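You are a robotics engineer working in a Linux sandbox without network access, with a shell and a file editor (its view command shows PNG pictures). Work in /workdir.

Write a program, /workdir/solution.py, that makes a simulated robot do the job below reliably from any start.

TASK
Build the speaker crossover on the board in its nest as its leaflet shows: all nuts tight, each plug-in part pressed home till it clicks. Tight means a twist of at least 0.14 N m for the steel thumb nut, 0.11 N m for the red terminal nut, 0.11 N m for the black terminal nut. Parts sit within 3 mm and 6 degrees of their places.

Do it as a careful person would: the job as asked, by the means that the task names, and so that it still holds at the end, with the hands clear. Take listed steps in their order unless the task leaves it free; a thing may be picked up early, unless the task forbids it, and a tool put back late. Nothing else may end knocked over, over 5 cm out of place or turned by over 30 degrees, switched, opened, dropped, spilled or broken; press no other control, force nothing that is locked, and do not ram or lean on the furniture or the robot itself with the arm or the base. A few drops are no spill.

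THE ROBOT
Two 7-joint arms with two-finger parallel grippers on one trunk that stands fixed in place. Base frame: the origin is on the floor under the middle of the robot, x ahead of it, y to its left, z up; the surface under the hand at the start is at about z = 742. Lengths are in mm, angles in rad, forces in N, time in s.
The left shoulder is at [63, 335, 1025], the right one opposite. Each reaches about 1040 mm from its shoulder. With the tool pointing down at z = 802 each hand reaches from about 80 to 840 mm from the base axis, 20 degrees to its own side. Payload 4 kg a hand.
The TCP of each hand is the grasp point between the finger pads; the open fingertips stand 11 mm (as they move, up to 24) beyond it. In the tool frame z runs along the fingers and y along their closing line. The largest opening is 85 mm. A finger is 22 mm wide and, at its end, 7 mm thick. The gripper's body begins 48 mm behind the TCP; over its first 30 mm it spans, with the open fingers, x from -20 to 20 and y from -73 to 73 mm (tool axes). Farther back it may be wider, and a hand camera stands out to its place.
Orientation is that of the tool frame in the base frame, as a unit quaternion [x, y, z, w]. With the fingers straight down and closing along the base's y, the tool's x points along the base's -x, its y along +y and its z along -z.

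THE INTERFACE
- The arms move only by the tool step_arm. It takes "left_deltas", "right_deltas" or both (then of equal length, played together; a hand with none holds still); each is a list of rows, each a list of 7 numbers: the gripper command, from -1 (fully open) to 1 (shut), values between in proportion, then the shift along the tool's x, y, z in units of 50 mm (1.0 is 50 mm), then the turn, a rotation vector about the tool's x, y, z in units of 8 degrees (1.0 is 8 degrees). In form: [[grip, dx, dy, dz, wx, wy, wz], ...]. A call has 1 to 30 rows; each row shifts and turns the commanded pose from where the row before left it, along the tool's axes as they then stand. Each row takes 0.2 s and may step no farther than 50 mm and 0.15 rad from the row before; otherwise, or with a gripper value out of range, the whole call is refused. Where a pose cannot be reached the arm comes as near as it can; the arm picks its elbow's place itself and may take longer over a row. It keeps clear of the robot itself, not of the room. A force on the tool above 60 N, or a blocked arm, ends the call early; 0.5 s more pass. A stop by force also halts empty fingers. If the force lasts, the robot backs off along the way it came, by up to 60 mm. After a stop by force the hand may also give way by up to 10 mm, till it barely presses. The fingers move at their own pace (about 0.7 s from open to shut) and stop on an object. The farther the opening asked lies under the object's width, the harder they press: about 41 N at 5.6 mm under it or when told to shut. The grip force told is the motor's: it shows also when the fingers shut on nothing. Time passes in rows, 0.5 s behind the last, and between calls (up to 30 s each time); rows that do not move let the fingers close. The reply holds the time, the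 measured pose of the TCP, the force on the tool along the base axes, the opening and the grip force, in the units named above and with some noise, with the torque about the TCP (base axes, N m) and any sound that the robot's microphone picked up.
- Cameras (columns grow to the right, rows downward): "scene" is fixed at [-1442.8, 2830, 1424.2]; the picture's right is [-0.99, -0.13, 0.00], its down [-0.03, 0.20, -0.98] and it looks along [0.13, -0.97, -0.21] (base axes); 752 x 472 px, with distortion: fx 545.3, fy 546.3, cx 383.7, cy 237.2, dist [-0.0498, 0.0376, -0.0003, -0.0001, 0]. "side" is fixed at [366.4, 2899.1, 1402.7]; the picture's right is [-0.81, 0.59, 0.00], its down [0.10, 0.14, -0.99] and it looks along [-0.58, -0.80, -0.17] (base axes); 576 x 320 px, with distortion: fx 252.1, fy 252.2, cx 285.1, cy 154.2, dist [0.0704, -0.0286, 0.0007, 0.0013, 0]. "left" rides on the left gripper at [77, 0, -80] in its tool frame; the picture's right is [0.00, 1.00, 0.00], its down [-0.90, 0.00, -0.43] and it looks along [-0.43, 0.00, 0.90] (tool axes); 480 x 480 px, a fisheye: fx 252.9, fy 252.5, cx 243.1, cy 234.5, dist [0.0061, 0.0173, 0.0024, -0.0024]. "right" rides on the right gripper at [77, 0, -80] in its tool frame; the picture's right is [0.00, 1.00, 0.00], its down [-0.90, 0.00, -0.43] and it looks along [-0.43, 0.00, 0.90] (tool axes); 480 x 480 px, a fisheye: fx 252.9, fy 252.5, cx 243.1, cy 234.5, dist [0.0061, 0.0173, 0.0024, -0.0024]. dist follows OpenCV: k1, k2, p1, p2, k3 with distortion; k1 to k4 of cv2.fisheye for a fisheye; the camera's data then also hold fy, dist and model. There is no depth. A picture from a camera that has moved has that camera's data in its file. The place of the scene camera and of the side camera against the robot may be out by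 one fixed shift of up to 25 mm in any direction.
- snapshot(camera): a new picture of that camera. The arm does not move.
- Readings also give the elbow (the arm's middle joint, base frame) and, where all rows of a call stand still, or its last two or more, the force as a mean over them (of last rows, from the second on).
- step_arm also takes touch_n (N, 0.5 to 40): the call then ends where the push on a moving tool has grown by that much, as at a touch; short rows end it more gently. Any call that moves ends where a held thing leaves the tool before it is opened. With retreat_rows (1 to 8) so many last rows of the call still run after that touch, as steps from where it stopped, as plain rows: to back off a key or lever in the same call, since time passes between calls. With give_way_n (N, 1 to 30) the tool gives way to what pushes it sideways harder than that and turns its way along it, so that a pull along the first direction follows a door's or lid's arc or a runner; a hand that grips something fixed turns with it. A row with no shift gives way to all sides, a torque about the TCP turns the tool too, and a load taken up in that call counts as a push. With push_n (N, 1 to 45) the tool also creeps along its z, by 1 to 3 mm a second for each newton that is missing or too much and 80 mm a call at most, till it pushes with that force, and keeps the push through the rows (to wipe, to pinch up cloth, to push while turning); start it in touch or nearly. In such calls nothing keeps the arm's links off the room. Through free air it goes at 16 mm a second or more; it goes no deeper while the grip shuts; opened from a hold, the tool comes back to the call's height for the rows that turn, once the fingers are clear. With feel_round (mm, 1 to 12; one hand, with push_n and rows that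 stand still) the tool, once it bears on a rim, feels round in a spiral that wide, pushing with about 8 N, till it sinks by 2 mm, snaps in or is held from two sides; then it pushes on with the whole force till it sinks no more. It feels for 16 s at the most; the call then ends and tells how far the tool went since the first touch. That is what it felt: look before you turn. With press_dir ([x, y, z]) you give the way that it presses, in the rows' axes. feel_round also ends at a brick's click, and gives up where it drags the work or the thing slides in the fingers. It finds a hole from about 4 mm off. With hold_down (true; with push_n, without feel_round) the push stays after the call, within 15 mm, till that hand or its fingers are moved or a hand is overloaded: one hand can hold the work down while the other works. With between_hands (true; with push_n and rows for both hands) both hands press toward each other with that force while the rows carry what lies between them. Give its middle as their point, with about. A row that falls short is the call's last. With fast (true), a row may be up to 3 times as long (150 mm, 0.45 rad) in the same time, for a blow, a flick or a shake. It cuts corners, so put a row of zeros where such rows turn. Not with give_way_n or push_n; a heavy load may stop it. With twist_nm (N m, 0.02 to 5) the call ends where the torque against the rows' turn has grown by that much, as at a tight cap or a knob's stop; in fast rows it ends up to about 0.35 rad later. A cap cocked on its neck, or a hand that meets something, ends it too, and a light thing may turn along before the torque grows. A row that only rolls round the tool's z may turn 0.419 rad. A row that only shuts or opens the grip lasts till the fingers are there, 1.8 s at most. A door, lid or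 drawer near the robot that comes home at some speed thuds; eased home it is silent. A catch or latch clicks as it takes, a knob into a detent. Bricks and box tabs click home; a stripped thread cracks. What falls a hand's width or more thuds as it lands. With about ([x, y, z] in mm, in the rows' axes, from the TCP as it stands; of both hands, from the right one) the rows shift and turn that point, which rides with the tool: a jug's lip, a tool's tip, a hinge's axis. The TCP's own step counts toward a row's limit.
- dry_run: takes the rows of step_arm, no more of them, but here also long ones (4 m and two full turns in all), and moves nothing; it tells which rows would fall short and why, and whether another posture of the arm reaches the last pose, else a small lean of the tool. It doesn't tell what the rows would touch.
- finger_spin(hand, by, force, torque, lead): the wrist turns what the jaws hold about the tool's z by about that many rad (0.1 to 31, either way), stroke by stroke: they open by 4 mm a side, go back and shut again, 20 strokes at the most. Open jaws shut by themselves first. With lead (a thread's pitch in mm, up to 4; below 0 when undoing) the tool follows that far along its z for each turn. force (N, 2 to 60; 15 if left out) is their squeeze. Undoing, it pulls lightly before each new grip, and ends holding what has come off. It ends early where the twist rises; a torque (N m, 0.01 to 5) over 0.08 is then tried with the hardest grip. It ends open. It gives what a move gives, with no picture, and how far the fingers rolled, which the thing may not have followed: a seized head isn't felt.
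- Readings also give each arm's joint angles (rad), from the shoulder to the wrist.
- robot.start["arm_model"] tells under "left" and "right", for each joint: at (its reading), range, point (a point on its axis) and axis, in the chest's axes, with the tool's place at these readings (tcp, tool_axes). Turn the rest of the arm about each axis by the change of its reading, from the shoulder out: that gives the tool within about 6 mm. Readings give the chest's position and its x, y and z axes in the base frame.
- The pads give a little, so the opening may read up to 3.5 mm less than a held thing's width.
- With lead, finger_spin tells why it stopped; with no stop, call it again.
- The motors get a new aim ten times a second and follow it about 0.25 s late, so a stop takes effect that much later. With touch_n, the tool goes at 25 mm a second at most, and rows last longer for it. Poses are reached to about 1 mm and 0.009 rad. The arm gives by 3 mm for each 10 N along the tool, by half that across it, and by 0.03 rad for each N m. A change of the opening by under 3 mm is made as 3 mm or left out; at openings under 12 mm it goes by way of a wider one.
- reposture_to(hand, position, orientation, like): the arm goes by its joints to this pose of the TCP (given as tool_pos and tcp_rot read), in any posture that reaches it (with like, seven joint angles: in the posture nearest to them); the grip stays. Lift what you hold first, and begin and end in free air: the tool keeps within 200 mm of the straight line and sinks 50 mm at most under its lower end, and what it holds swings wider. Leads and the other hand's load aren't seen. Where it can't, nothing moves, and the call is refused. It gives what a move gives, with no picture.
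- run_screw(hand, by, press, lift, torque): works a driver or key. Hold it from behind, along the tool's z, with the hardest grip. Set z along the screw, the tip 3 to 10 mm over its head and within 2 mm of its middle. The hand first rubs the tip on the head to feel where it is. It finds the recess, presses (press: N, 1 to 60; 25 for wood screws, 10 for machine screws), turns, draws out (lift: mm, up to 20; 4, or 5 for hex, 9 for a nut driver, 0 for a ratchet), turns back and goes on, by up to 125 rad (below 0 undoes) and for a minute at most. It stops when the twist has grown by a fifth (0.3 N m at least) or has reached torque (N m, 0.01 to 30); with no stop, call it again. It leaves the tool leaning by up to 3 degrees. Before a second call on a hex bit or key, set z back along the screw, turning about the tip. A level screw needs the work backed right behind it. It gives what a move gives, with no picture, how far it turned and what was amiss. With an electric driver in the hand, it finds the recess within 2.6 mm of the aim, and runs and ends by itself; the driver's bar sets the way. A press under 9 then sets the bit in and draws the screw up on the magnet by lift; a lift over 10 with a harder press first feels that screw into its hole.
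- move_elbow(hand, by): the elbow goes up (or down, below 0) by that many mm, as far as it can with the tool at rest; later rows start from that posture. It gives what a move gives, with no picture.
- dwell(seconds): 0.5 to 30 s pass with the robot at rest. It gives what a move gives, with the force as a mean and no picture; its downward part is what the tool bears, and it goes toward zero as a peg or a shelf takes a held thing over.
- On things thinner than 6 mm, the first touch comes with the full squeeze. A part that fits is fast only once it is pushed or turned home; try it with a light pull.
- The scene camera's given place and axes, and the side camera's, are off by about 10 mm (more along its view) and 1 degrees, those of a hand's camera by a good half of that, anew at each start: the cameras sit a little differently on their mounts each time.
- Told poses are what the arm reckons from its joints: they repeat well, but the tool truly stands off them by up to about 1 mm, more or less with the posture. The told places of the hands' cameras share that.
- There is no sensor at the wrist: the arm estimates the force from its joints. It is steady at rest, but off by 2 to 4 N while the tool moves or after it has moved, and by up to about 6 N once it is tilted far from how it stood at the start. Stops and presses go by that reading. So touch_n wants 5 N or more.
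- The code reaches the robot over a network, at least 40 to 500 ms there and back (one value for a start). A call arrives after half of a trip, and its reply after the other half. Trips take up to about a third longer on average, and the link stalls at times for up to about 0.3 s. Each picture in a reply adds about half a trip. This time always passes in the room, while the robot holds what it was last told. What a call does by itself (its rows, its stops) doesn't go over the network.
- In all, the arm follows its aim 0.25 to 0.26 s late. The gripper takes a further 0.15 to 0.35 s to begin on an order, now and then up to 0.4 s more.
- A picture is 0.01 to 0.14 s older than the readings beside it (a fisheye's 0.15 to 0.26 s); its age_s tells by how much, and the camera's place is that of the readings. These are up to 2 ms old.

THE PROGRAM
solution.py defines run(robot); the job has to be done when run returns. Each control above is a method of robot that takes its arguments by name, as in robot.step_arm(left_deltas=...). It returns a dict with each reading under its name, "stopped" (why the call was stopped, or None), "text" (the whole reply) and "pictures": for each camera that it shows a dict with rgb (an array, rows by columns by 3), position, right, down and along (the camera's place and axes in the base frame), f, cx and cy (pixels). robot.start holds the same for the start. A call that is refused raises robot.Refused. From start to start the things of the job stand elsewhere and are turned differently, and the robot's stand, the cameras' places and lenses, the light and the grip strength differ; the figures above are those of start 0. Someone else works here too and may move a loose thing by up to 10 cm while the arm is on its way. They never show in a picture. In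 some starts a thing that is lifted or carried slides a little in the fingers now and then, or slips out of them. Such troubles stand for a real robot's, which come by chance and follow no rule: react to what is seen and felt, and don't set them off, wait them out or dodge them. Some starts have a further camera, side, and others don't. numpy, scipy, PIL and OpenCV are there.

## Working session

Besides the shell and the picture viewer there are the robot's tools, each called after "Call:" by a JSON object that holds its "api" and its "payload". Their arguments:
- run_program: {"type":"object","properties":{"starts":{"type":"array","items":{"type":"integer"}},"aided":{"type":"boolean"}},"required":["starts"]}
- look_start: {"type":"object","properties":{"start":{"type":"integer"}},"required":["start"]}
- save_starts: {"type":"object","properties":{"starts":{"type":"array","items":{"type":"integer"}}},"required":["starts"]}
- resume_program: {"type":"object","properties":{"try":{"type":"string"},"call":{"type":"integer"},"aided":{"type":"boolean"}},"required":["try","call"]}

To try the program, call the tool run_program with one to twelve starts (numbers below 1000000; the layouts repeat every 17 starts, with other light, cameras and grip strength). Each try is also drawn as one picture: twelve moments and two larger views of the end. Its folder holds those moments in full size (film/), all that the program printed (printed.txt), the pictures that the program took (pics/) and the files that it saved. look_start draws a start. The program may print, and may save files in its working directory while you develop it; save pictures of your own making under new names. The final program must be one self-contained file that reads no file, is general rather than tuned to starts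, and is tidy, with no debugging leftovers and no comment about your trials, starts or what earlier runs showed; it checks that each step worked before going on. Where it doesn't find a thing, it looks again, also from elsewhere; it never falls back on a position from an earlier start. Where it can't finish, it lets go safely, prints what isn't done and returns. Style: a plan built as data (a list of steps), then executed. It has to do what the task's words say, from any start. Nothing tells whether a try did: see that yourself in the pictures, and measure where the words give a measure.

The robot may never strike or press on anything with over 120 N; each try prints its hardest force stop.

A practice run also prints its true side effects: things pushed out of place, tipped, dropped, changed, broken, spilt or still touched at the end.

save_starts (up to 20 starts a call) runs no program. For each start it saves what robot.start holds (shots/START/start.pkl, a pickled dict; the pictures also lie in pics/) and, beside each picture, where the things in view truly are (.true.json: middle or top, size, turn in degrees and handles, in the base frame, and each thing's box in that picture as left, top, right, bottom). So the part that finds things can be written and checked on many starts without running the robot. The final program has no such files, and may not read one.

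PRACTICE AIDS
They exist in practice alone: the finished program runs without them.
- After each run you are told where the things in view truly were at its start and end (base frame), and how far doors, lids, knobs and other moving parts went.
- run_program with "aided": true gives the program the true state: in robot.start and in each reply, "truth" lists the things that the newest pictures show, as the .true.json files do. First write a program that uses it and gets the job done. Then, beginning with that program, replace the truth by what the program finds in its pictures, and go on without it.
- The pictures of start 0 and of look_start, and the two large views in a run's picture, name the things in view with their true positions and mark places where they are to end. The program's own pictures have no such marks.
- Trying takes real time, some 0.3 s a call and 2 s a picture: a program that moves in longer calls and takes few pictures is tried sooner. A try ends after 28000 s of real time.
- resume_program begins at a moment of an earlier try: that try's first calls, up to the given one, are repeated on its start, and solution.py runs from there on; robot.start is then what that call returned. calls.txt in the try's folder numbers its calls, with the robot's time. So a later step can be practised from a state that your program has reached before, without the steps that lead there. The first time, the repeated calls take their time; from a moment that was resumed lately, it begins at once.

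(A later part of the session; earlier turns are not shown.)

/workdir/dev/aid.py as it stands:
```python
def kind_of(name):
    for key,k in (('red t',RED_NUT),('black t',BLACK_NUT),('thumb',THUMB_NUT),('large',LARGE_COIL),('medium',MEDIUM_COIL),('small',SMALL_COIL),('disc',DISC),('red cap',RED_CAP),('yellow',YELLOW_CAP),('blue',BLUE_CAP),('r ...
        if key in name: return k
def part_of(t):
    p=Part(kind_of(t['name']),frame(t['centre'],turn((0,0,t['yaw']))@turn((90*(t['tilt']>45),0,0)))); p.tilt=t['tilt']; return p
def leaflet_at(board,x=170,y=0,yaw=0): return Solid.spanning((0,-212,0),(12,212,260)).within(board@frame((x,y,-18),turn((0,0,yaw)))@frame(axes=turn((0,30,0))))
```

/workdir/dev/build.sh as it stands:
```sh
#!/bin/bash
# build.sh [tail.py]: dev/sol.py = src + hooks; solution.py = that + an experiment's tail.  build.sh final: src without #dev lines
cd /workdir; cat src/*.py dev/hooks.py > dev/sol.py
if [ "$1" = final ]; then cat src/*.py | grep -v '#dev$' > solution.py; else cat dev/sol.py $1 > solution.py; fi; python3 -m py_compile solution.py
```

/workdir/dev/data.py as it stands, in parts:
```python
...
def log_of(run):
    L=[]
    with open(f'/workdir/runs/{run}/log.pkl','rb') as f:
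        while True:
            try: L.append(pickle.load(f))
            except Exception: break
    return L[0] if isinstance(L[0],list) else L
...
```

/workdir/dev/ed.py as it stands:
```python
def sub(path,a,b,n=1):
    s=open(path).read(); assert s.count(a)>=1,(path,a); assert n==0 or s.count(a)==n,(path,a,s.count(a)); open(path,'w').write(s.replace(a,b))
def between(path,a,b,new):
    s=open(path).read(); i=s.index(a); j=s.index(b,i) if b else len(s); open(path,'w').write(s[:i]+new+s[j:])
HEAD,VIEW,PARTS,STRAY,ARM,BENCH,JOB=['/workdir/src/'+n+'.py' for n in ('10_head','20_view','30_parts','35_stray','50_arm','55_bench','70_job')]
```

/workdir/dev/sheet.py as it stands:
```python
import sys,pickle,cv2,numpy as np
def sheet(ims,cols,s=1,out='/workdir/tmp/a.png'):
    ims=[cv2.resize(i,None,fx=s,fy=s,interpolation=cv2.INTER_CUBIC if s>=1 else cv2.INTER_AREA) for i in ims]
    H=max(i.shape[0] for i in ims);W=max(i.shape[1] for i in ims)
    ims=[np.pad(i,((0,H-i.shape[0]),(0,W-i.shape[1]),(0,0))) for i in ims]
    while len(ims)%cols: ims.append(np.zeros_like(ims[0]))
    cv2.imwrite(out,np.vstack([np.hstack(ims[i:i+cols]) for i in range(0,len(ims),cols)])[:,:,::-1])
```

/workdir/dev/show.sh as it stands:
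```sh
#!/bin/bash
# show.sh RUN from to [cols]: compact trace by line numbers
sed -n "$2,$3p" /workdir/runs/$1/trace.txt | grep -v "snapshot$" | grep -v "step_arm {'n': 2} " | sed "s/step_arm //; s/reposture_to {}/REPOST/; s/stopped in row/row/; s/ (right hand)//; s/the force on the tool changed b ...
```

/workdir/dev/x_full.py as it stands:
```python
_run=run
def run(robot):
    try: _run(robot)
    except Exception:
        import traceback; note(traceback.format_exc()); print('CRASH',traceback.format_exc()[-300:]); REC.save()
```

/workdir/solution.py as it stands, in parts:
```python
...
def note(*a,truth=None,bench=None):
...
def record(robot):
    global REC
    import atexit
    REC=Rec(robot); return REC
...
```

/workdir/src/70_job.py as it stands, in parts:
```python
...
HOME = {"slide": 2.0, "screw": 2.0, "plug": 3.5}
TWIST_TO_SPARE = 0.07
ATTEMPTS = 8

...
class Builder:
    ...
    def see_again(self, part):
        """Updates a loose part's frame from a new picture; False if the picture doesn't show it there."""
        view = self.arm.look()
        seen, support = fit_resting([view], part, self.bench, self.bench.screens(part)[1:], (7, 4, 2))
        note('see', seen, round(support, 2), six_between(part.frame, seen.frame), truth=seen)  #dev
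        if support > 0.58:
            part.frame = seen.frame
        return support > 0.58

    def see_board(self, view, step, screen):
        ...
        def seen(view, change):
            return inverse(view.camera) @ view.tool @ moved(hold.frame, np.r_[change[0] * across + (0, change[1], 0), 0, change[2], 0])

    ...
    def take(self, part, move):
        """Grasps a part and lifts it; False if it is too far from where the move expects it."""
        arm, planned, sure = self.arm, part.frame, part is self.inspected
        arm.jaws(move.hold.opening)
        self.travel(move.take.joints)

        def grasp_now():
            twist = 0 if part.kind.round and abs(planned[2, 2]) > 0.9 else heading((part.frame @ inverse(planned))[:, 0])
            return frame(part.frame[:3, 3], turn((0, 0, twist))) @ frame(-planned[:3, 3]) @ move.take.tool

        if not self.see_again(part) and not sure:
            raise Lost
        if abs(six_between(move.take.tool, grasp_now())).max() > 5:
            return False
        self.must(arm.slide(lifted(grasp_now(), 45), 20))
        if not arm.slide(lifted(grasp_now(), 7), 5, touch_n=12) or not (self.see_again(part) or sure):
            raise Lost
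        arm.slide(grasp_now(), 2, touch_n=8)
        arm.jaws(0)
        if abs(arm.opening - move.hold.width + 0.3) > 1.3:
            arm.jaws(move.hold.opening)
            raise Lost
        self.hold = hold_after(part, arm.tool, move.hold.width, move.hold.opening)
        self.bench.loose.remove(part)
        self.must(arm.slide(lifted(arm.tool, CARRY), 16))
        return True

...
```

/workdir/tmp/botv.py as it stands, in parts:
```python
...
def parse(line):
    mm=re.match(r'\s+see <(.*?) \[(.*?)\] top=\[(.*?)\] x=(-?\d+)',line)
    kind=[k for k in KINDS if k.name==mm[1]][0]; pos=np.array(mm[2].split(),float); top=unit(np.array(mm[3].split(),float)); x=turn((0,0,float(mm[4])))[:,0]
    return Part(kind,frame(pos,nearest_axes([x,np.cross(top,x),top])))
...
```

```bash
cd /workdir; dev/show.sh 013_start542 1025 1215 200 | grep -v "REPOST" | cut -c1-200
```

```text
#809 t2113.8 {n: 8,touch_n: 12} [399.5,-655.5,773.1] F[-0.3,-0.1,-3.1] wid=47.5 gri=0.2  
   see <yellow capacitor [ 390.6 -664.2  749.4] top=[0.69 0.72 0.  ] x=136 []> 0.98 [ 0.11 -0.02  1.2   0.    1.14  0.  ] ERR [-0.4  0.8  0.4]
#812 t2116.5 {n: 4,touch_n: 8} [400.3,-653.9,765.9] F[0.2,-0.6,-1.4] wid=47.5 gri=0.0  
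#813 t2118.4 {n: 1} [400.3,-653.8,765.9] F[0.1,-0.6,-1.3] wid=32.0 gri=40.3  
#824 t2133.2 {n: 1} [378.3,-676.8,785.7] F[1.1,-0.3,0.4] wid=32.0 gri=40.5  
#825 t2134.8 {n: 5,touch_n: 8} [378.3,-675.8,771.4] F[3.1,-0.6,0.0] wid=32.0 gri=40.5  
#826 t2137.1 {n: 7,touch_n: 6} [377.9,-675.8,767.9] F[4.6,0.8,0.9] wid=32.0 gri=40.8 row 7: TOUCH 
#827 t2138.5 {n: 1} [377.9,-675.8,767.8] F[3.4,-0.6,-0.9] wid=47.5 gri=0.1  
   see <yellow capacitor [ 389.5 -662.8  753.5] top=[ 0. -0.  1.] x=136 []> 1.0 [ 0.71 -0.94 -0.17 -0.06  0.25  0.32] ERR [0.5 1.2 0.5]
#830 t2141.8 {n: 7} [378.6,-674.5,859.3] F[3.2,-1.3,-2.4] wid=47.5 gri=0.0  
   move <yellow capacitor [ 389.5 -662.8  753.5] top=[ 0. -0.  1.] x=136 []> 18 [-0.79  0.58  0.    1.7  -0.    0.86  0.02] None
#831 t2143.1 {n: 1} [378.6,-674.5,859.1] F[3.8,-0.9,-2.2] wid=33.5 gri=0.0  
   see <yellow capacitor [ 389.5 -663.2  753.4] top=[ 0. -0.  1.] x=134 []> 0.9 [-0.2   0.29 -0.08 -0.    0.   -1.79] ERR [0.5 0.8 0.4]
#835 t2148.6 {n: 3} [389.5,-662.5,818.5] F[0.2,-0.5,-1.3] wid=33.5 gri=0.0  
#836 t2150.8 {n: 8,touch_n: 12} [389.4,-663.5,780.7] F[1.3,-0.4,0.1] wid=33.5 gri=0.0  
   see <yellow capacitor [ 388.8 -663.5  753.4] top=[ 0. -0.  1.] x=136 []> 0.64 [ 0.19  0.75 -0.01 -0.    0.    2.12] ERR [-0.2  0.5  0.4]
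   lost
#839 t2154.1 {n: 6} [389.3,-664.7,865.0] F[1.4,-0.3,-3.0] wid=33.5 gri=0.0  
#840 t2155.7 {n: 1} [389.3,-664.7,864.8] F[1.2,-0.2,-2.8] wid=85.3 gri=0.0  
   search yellow capacitor 1 [ 389.22 -662.92  753.42] [0.52] [-340.41 -338.88  -20.41  -18.88]
#853 t2188.3 {n: 1} [429.5,-663.6,890.7] F[0.8,-0.4,-1.9] wid=85.3 gri=0.1  
   inspected yellow capacitor [ 389.22 -662.92  753.42] <yellow capacitor [ 389.3 -663.1  753.3] top=[-0.   -0.01  1.  ] x=136 []> 0.75 [0.5  0.68 0.36 0.  ] ERR [ 8.3 10.9  0.3] tilt 0
   move <yellow capacitor [ 389.3 -663.1  753.3] top=[-0.   -0.01  1.  ] x=136 []> 18 [-0.79  0.58  0.    1.7  -0.    0.86  0.02] None
#869 t2234.2 {n: 1} [337.8,-663.1,804.6] F[1.2,-0.1,-2.7] wid=34.6 gri=0.1  
   see <yellow capacitor [ 386.2 -663.8  753.4] top=[ 0. -0.  1.] x=143 []> 0.31 [1.73 2.69 0.15 0.35 0.23 7.73] ERR [ 5.2 10.2  0.4]
#873 t2241.3 {n: 3} [389.8,-663.3,819.0] F[0.7,-1.4,-0.9] wid=34.6 gri=0.0  
#874 t2243.7 {n: 8,touch_n: 12} [388.8,-662.6,789.0] F[0.2,1.1,-0.3] wid=34.6 gri=0.4 row 8: TOUCH 
   lost
#875 t2245.5 {n: 6} [388.4,-662.7,864.6] F[2.0,-0.6,-3.5] wid=34.6 gri=0.0  
#876 t2246.9 {n: 1} [388.6,-662.9,864.2] F[1.8,-1.0,-1.9] wid=85.3 gri=0.1  
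   search yellow capacitor 1 [ 380.43 -673.01  753.43] [0.72] [-340.53 -338.79  -20.53  -18.79]
#889 t2279.6 {n: 1} [428.9,-662.6,890.6] F[1.5,-0.8,-2.8] wid=85.3 gri=0.0  
   inspected yellow capacitor [ 380.43 -673.01  753.43] <yellow capacitor [ 380.4 -673.   753.3] top=[-0.    0.01  1.  ] x=151 []> 0.73 [0.48 0.65 0.37 0.  ] ERR [ 6.4 10.   0.3] tilt 0
   move <yellow capacitor [ 380.4 -673.   753.3] top=[-0.    0.01  1.  ] x=151 []> 18 [-0.82  0.58  0.    1.7  -0.    0.87  0.32] None
#905 t2325.2 {n: 1} [328.7,-673.1,804.0] F[3.2,0.0,-1.4] wid=33.8 gri=0.1  
   see <yellow capacitor [ 376.9 -671.3  753.4] top=[-0.  0.  1.] x=168 []> 0.38 [ 3.88  0.2   0.13 -0.4  -0.25 17.03] ERR [ 2.9 11.7  0.4]
#909 t2331.8 {n: 3} [379.9,-672.5,818.8] F[3.2,-0.2,-1.4] wid=33.8 gri=0.1  
#910 t2334.2 {n: 8,touch_n: 12} [381.3,-673.7,789.1] F[1.7,0.2,0.1] wid=34.6 gri=0.0 row 8: TOUCH 
   lost
#911 t2336.0 {n: 6} [381.1,-672.6,864.5] F[1.3,-0.9,-3.8] wid=33.8 gri=0.0  
#912 t2337.8 {n: 1} [381.3,-672.6,864.4] F[1.3,-1.1,-3.5] wid=85.3 gri=0.0  
   search yellow capacitor 1 [ 373.63 -682.34  753.41] [0.71] [-349.46 -348.77  -29.46  -28.77]
#925 t2369.5 {n: 1} [420.4,-673.5,890.9] F[1.3,1.1,-2.0] wid=85.3 gri=0.0  
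   inspected yellow capacitor [ 373.63 -682.34  753.41] <yellow capacitor [ 373.6 -682.6  753.4] top=[ 0. -0.  1.] x=-15 []> 0.78 [0.45 0.68 0.51 0.  ] ERR [3.6 7.4 0.4] tilt 0
   move <yellow capacitor [ 373.6 -682.6  753.4] top=[ 0. -0.  1.] x=-15 []> 18 [-0.85  0.58  0.    1.69 -0.    0.87  0.59] None
#941 t2415.4 {n: 1} [321.7,-682.8,804.0] F[2.3,0.6,-1.8] wid=33.8 gri=0.0  
   see <yellow capacitor [ 370.9 -685.6  753.4] top=[ 0. -0.  1.] x=-20 []> 0.5 [-1.84 -3.63 -0.    0.01 -0.16 -5.22] ERR [0.9 4.4 0.4]
#945 t2421.0 {n: 3} [373.8,-682.7,819.0] F[1.2,-0.7,-0.5] wid=33.8 gri=0.1  
#946 t2423.6 {n: 8,touch_n: 12} [373.4,-684.4,788.7] F[0.8,-1.6,2.2] wid=34.6 gri=0.6 row 8: TOUCH 
   lost
#947 t2425.6 {n: 6} [373.5,-682.8,864.1] F[0.6,-0.8,-3.3] wid=33.8 gri=0.0  
#948 t2427.2 {n: 1} [373.3,-682.7,863.6] F[0.9,-0.7,-1.4] wid=85.0 gri=0.0  
   search yellow capacitor 1 [ 369.91 -689.21  753.4 ] [0.65] [-356.3  -358.28  -36.3   -38.28]
#961 t2458.8 {n: 1} [413.5,-682.5,890.6] F[1.6,0.1,-2.6] wid=85.0 gri=0.1  
   inspected yellow capacitor [ 369.91 -689.21  753.4 ] <yellow capacitor [ 369.9 -689.2  753.4] top=[0. 0. 1.] x=175 []> 0.77 [0.51 0.66 0.58 0.  ] ERR [1.9 5.8 0.4] tilt 0
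```

```bash
cd /workdir; cat > tmp/mv2.py <<'E'
import sys;sys.path.insert(0,'/workdir/dev')
from data import *
run=sys.argv[1]; L=log_of(run); seen={}
for n,(name,kw,r) in enumerate(L):
    if name=='snapshot':
        for th in r.get('truth') or []:
            if any(k in th['name'] for k in sys.argv[2:]):
                key=(th['name'],tuple(th['centre']),th['tilt'])
                seen.setdefault(key,[n,n])[1]=n
for k,v in seen.items(): print(k,v)
E
python3 tmp/mv2.py 013_start534 fuse resistor; grep -n "STEP\|found <pink\|found <white" runs/013_start534/trace.txt | tail -12 | cut -c1-150
```

```text
('white resistor', (375.0, -560.0, 746.0), 90) [4, 3688]
('white resistor', (392.0, -646.0, 746.0), 90) [20, 2842]
('pink fuse', (448.0, -614.0, 745.0), 90) [54, 2842]
('white resistor', (391.0, -646.0, 746.0), 90) [2864, 2874]
('pink fuse', (396.0, -611.0, 745.0), 90) [2871, 2874]
('white resistor', (391.0, -648.0, 746.0), 90) [2896, 2951]
('pink fuse', (377.0, -619.0, 745.0), 90) [2896, 2951]
('white resistor', (390.0, -649.0, 746.0), 90) [2957, 2967]
('pink fuse', (373.0, -620.0, 745.0), 90) [2957, 2967]
('white resistor', (384.0, -652.0, 746.0), 90) [2973, 3746]
('pink fuse', (339.0, -617.0, 745.0), 90) [2973, 3601]
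('pink fuse', (382.0, -746.0, 745.0), 90) [3612, 3621]
('pink fuse', (383.0, -746.0, 750.0), 0) [3643, 3643]
('white resistor', (410.0, -592.0, 746.0), 90) [3705, 3724]
('pink fuse', (557.0, -517.0, 770.0), 0) [3718, 4216]
('white resistor', (408.0, -628.0, 746.0), 90) [3727, 3754]
('white resistor', (412.0, -626.0, 746.0), 90) [3774, 3807]
('white resistor', (372.0, -675.0, 746.0), 90) [3777, 3886]
('white resistor', (442.0, -625.0, 757.0), 0) [3823, 3856]
('white resistor', (419.0, -615.0, 749.0), 90) [3859, 3872]
('white resistor', (422.0, -616.0, 749.0), 90) [3875, 3983]
('white resistor', (323.0, -664.0, 746.0), 90) [3898, 3931]
('white resistor', (396.0, -717.0, 746.0), 90) [3950, 4118]
('white resistor', (442.0, -624.0, 757.0), 0) [4006, 4015]
('white resistor', (556.0, -483.0, 797.0), 0) [4025, 4025]
('white resistor', (557.0, -483.0, 777.0), 0) [4035, 4237]
('white resistor', (381.0, -706.0, 757.0), 0) [4138, 4147]
('white resistor', (389.0, -682.0, 746.0), 90) [4158, 4191]
('white resistor', (381.0, -686.0, 757.0), 0) [4207, 4216]
549:   STEP 8 steel thumb nut
625:   STEP 9 steel thumb nut
707:   STEP 10 steel thumb nut
2858:   STEP 11 blue capacitor
3065:   STEP 12 blue capacitor
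3221:   STEP 13 yellow capacitor
3558:   STEP 14 red capacitor
3796:   STEP 15 orange HIGH plug
3893:   STEP 16 green LOW plug
4098:   STEP 17 pink fuse
4238:   STEP 18 white resistor
4657:   STEP 19 white resistor
```

```bash
cd /workdir; awk '/^#2835 /,/^#2900 /' runs/013_start534/trace.txt | grep -v "snapshot$" | grep -v "step_arm {'n': 2} " | cut -c1-210; python3 tmp/mv2.py 013_start534 yellow
```

```text
#2835 t6902.5 step_arm {'n': 1} too=[396.2, -746.5, 859.0] con=[1.8, -0.6, -1.2] wid=33.6 gri=0.1  
#2836 t6908.9 reposture_to {} too=[379.5, -747.1, 864.3] con=[1.0, 0.4, -1.8] wid=33.6 gri=0.1  
   see <yellow capacitor [ 380.2 -747.   752.8] top=[-0.  0.  1.] x=-91 []> 0.98 [ 0.19  0.92 -0.03 -0.    0.   -1.25] ERR [-0.8 -1.  -0.2]
#2839 t6911.6 step_arm {'n': 3} too=[379.9, -747.0, 817.9] con=[1.1, 1.5, 0.0] wid=33.6 gri=0.1  
#2840 t6913.9 step_arm {'n': 8, 'touch_n': 12} too=[380.0, -746.5, 780.3] con=[-0.7, 1.3, -0.1] wid=33.6 gri=0.1  
   see <yellow capacitor [ 380.  -747.2  752.8] top=[-0.  0.  1.] x=-91 []> 0.98 [ 0.22 -0.26  0.   -0.    0.    0.21] ERR [-1.  -1.2 -0.2]
#2843 t6916.7 step_arm {'n': 4, 'touch_n': 8} too=[379.9, -747.5, 772.9] con=[-0.5, 1.0, -1.2] wid=33.6 gri=0.2  
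#2844 t6918.4 step_arm {'n': 1} too=[379.9, -747.5, 772.9] con=[-0.6, 0.8, -1.0] wid=18.0 gri=50.5  
#2845 t6919.7 step_arm {'n': 3} too=[380.0, -747.1, 805.3] con=[-0.4, 1.5, -2.3] wid=18.0 gri=51.3  
#2846 t6921.1 reposture_to {} too=[417.2, -698.7, 806.5] con=[-0.4, -0.2, -2.0] wid=18.0 gri=50.4  
#2847 t6922.3 reposture_to {} too=[454.4, -651.3, 808.0] con=[-0.2, -0.7, -1.8] wid=18.0 gri=51.2  
#2848 t6923.5 reposture_to {} too=[491.7, -603.0, 819.2] con=[-0.3, 0.0, -2.0] wid=18.0 gri=51.2  
   DROP yellow capacitor [ 491.79 -602.68  799.11]
#2849 t6924.8 step_arm {'n': 1} too=[491.6, -603.1, 819.1] con=[-0.2, 0.0, -1.9] wid=26.8 gri=0.0  
#2850 t6926.2 step_arm {'n': 1} too=[491.6, -603.1, 819.1] con=[-0.3, 0.0, -1.8] wid=0.0 gri=40.7  
   TROUBLE the yellow capacitor slipped out
#2851 t6927.6 step_arm {'n': 3} too=[491.8, -602.7, 864.1] con=[0.2, 0.3, -1.0] wid=0.0 gri=40.7  
#2852 t6929.4 step_arm {'n': 1} too=[491.8, -603.2, 863.7] con=[0.3, 0.6, -1.0] wid=85.2 gri=0.3  
#2853 t6930.6 reposture_to {} too=[491.7, -643.2, 889.4] con=[-0.2, 0.5, -2.2] wid=85.2 gri=0.1  
#2856 t6937.4 reposture_to {} too=[451.4, -602.8, 890.0] con=[0.5, 1.1, -1.1] wid=85.2 gri=0.2  
#2859 t6944.4 reposture_to {} too=[491.6, -562.7, 889.7] con=[-0.1, 0.2, -1.1] wid=85.2 gri=0.1  
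#2862 t6951.1 reposture_to {} too=[532.3, -603.2, 890.0] con=[-0.9, 0.6, -1.9] wid=85.2 gri=0.0  
   search yellow capacitor 1 [ 419.09 -604.86  752.76] [0.84 0.62] [-288.07 -276.61   31.93   43.39]
#2865 t6956.1 step_arm {'n': 1} too=[532.1, -603.3, 890.0] con=[-0.9, 0.7, -1.9] wid=85.2 gri=0.0  
#2866 t6961.2 reposture_to {} too=[407.1, -616.5, 794.9] con=[-0.3, 1.6, -2.6] wid=85.2 gri=0.0  
#2869 t6966.5 reposture_to {} too=[430.9, -616.5, 794.8] con=[2.0, 1.2, -1.9] wid=85.2 gri=0.2  
#2872 t6971.8 reposture_to {} too=[430.9, -593.1, 794.7] con=[-0.7, -0.5, -1.9] wid=85.2 gri=0.1  
#2875 t6982.9 reposture_to {} too=[407.6, -592.7, 794.7] con=[1.1, 1.6, -0.7] wid=85.2 gri=0.0  
#2878 t6995.9 reposture_to {} too=[367.8, -604.8, 803.4] con=[-0.9, 1.4, -2.3] wid=85.2 gri=0.1  
   inspected yellow capacitor [ 419.09 -604.86  752.76] <yellow capacitor [ 419.  -605.   753.1] top=[-0.01 -0.   -1.  ] x=-68 []> 0.62 [0.49 0.54 0.41 0.  ]
   search yellow capacitor 1 [ 419.59 -606.99  754.8 ] [0.84 0.62] [-288.07 -276.61   31.93   43.39]
#2881 t7003.2 step_arm {'n': 1} too=[367.8, -604.8, 803.4] con=[-0.9, 1.3, -2.4] wid=85.2 gri=0.0  
#2882 t7012.2 reposture_to {} too=[407.9, -618.7, 796.6] con=[0.7, 2.0, -2.5] wid=85.2 gri=0.1  
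#2885 t7017.4 reposture_to {} too=[431.5, -618.9, 797.0] con=[0.7, 0.8, -1.8] wid=85.2 gri=0.1  
#2888 t7022.7 reposture_to {} too=[431.5, -595.4, 797.2] con=[-0.3, -0.8, -1.8] wid=85.2 gri=0.0  
#2891 t7033.8 reposture_to {} too=[407.8, -595.3, 796.8] con=[-0.7, 2.5, -2.2] wid=85.2 gri=0.1  
#2894 t7046.9 reposture_to {} too=[368.2, -607.0, 805.4] con=[1.5, 0.8, -1.7] wid=85.2 gri=0.0  
   inspected yellow capacitor [ 419.59 -606.99  754.8 ] <yellow capacitor [ 414.5 -609.6  752.9] top=[-0.02  0.01 -1.  ] x=-53 []> 0.68 [0.56 0.56 0.59 0.  ] ERR [ 2.5  2.4 -0.1] tilt 180
   search yellow capacitor 1 [ 599.81 -463.26  770.8 ] [0.84 0.62] [-288.07 -276.61   31.93   43.39]
#2897 t7054.3 step_arm {'n': 1} too=[368.2, -606.9, 805.3] con=[1.5, 0.8, -1.8] wid=85.2 gri=0.0  
#2898 t7064.8 reposture_to {} too=[587.9, -475.4, 812.7] con=[-1.0, 1.6, -1.5] wid=85.2 gri=0.0  
('yellow capacitor', (437.0, -726.0, 749.0), 90) [4, 2819]
('yellow capacitor', (381.0, -746.0, 753.0), 0) [2833, 2842]
('yellow capacitor', (420.0, -604.0, 753.0), 180) [2855, 2874]
('yellow capacitor', (412.0, -612.0, 753.0), 180) [2893, 2951]
('yellow capacitor', (402.0, -623.0, 753.0), 180) [2954, 2967]
('yellow capacitor', (390.0, -519.0, 756.0), 90) [2970, 3011]
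('yellow capacitor', (387.0, -521.0, 756.0), 90) [3014, 3029]
('yellow capacitor', (471.0, -429.0, 753.0), 0) [3041, 3074]
('yellow capacitor', (605.0, -457.0, 793.0), 0) [3084, 3084]
('yellow capacitor', (605.0, -457.0, 773.0), 0) [3105, 4237]
```

```bash
cd /workdir; cat > tmp/e.py <<'E'
exec(open('/workdir/dev/ed.py').read())
sub(JOB,'''        """Updates a loose part's frame from a new picture; False if the picture doesn't show it there."""
''','''        """Updates a loose part's frame from a new picture; tells how well the picture bears it out."""
''')
sub(JOB,'''        if support > 0.58:
            part.frame = seen.frame
        return support > 0.58
''','''        if support > CLEARLY_SEEN:
            part.frame = seen.frame
        return support
''')
sub(JOB,"if not self.see_again(part) and not sure:","if self.see_again(part) < CLEARLY_SEEN and not sure:")
sub(JOB,"or not (self.see_again(part) or sure):","or (self.see_again(part) < BARELY_SEEN and not sure):")
sub(JOB,'''TWIST_TO_SPARE = 0.07
''','''# Shares of a part's outline that lie on edges of a picture.
CLEARLY_SEEN, BARELY_SEEN = 0.58, 0.35
TWIST_TO_SPARE = 0.07
''')
E
python3 tmp/e.py; dev/build.sh dev/x_full.py; (timeout 570 python3 tmp/plan_all.py 1 2 3 4 5 6 7 8 > tmp/p1.txt 2>&1 & timeout 570 python3 tmp/plan_all.py 9 10 11 12 13 14 15 16 > tmp/p2.txt 2>&1; wait); cat tmp/p1.txt tmp/p2.txt
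```

```text
1 1 1 1 1 1 1 1 1 1 1 2 3 2 2 3 3 2 2 3 3 13
2 1 2 1 1 2 1 1 1 1 1 1 2 2 2 3 3 3 2 2 3 12
3 1 1 1 1 1 1 1 1 1 1 1 2 3h 2 2 2 2 3 3h 3 11
4 1 1 1 2 1 1 1 2 1 2 1 2 3h 2 3 2 2 2 3 3 18
5 1 1 2 1 1 2 1 1 2 1 1 3 3 2 2 2 2 3 2 2 18
6 1 1 2 1 2 1 1 1 2 1 1 2 2 2 2 3 3 3 3 2 16
7 2 2 1 1 1 1 2 1 1 1 2 2h 3 2 2 3 3 2 2 2 18
8 1 1 1 2 1 1 1 1 1 1 1 3 2 3 3 2 2 3 2 3h 10
mount pieces zmax zmean low cpu . j1 rad [ 5.16 74.4  59.29  1.    0.1   0.   -0.44  1.13] [ 12.   100.14  88.37   1.     0.48   0.     0.01   3.77] -1.21840686535549
put pieces zmax zmean low cpu . j1 rad [ 7.35 40.82 34.07  0.96  0.2   1.   -0.61  2.81] [ 16.   181.47 128.57   1.     1.1    1.     0.66   6.38] -1.21840686535549
9 2 1 1 1 1 1 1 1 2 2 2 3 3 3 2 2 2 2 3 2h 19
10 2 2 1 1 1 1 1 1 1 1 1 2 2 2 2 3 3 2 2 2 13
11 1 1 1 1 1 1 1 1 1 1 1 3 3 2 2 3h 3 2 2 3 11
12 1 1 2 2 1 1 1 1 1 1 1 3 2 2 3 2 3 3 3 3 14
13 2 2 1 2 1 1 2 1 2 1 1 3 2 3 2 3 3 2 2 3 18
14 1 1 1 1 2 1 1 1 1 1 2 2 2 2 2 2 3 2 3 2 11
15 1 1 2 1 1 1 2 1 1 1 1 2 2 3 2 2 2 2 3 3 8
16 1 1 1 1 1 1 2 1 1 1 1 2 2 3 2 2 2 3 2 2 10
mount pieces zmax zmean low cpu . j1 rad [ 5.14 75.05 59.56  1.    0.09  0.   -0.46  1.03] [ 12.   105.17  89.7    1.     0.38   0.     0.01   3.67] -1.213120868872459
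put pieces zmax zmean low cpu . j1 rad [ 7.36 37.34 31.64  0.98  0.18  1.   -0.62  2.73] [ 16.   177.54 122.6    1.     1.15   1.     0.57   6.63] -1.213120868872459
```

```bash
cd /workdir; cat > dev/lint.py <<'E'
import ast,builtins,sys,re,symtable
src=open('/workdir/solution.py').read(); tree=ast.parse(src)
ns={}; exec(compile(src,'solution','exec'),ns)
def walk(t):
    for s in t.get_symbols():
        if s.is_global() and s.is_referenced() and s.get_name() not in ns and not hasattr(builtins,s.get_name()): print('undefined',s.get_name(),t.get_name())
        if t.get_type()=='function' and s.is_local() and not s.is_referenced() and not s.is_parameter() and s.get_name()!='_' and not any(s.get_name() in [x.get_name() for x in c.get_symbols()] for c in t.get_children()): print('unused local',s.get_name(),t.get_name())
    for c in t.get_children(): walk(c)
walk(symtable.symtable(src,'s','exec'))
names=[n.name for n in ast.walk(tree) if isinstance(n,(ast.FunctionDef,ast.ClassDef))]+[k for k in ns if k.isupper()]
for n in dict.fromkeys(names):
    if len(re.findall(r'\b'+n+r'\b',src))<2 and n not in('run','__init__'): print('unused',n)
print('lines',src.count('\n'),'longest',max(map(len,src.splitlines())),[w for w in('note(','#dev','stats','sabotage','record(','open(') if w in src])
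E
dev/build.sh final; python3 dev/lint.py; cp -r src tmp/src_014
```

```text
undefined step top
undefined yaw top
undefined tilt top
undefined x top
undefined ys top
undefined y top
unused local tip fingers
unused local line match_edges
unused local marks misfit
unused local slope find_leaflet
unused local shows colour_misfit
unused local field edge_matcher
unused local score fit_anywhere
unused local kind mounting_move
unused local aside shifting_moves
unused local tilt shifting_moves
unused local line shifting_moves
unused local width shifting_moves
unused local point search
unused local side search
unused KINDS
lines 1865 longest 135 []
```

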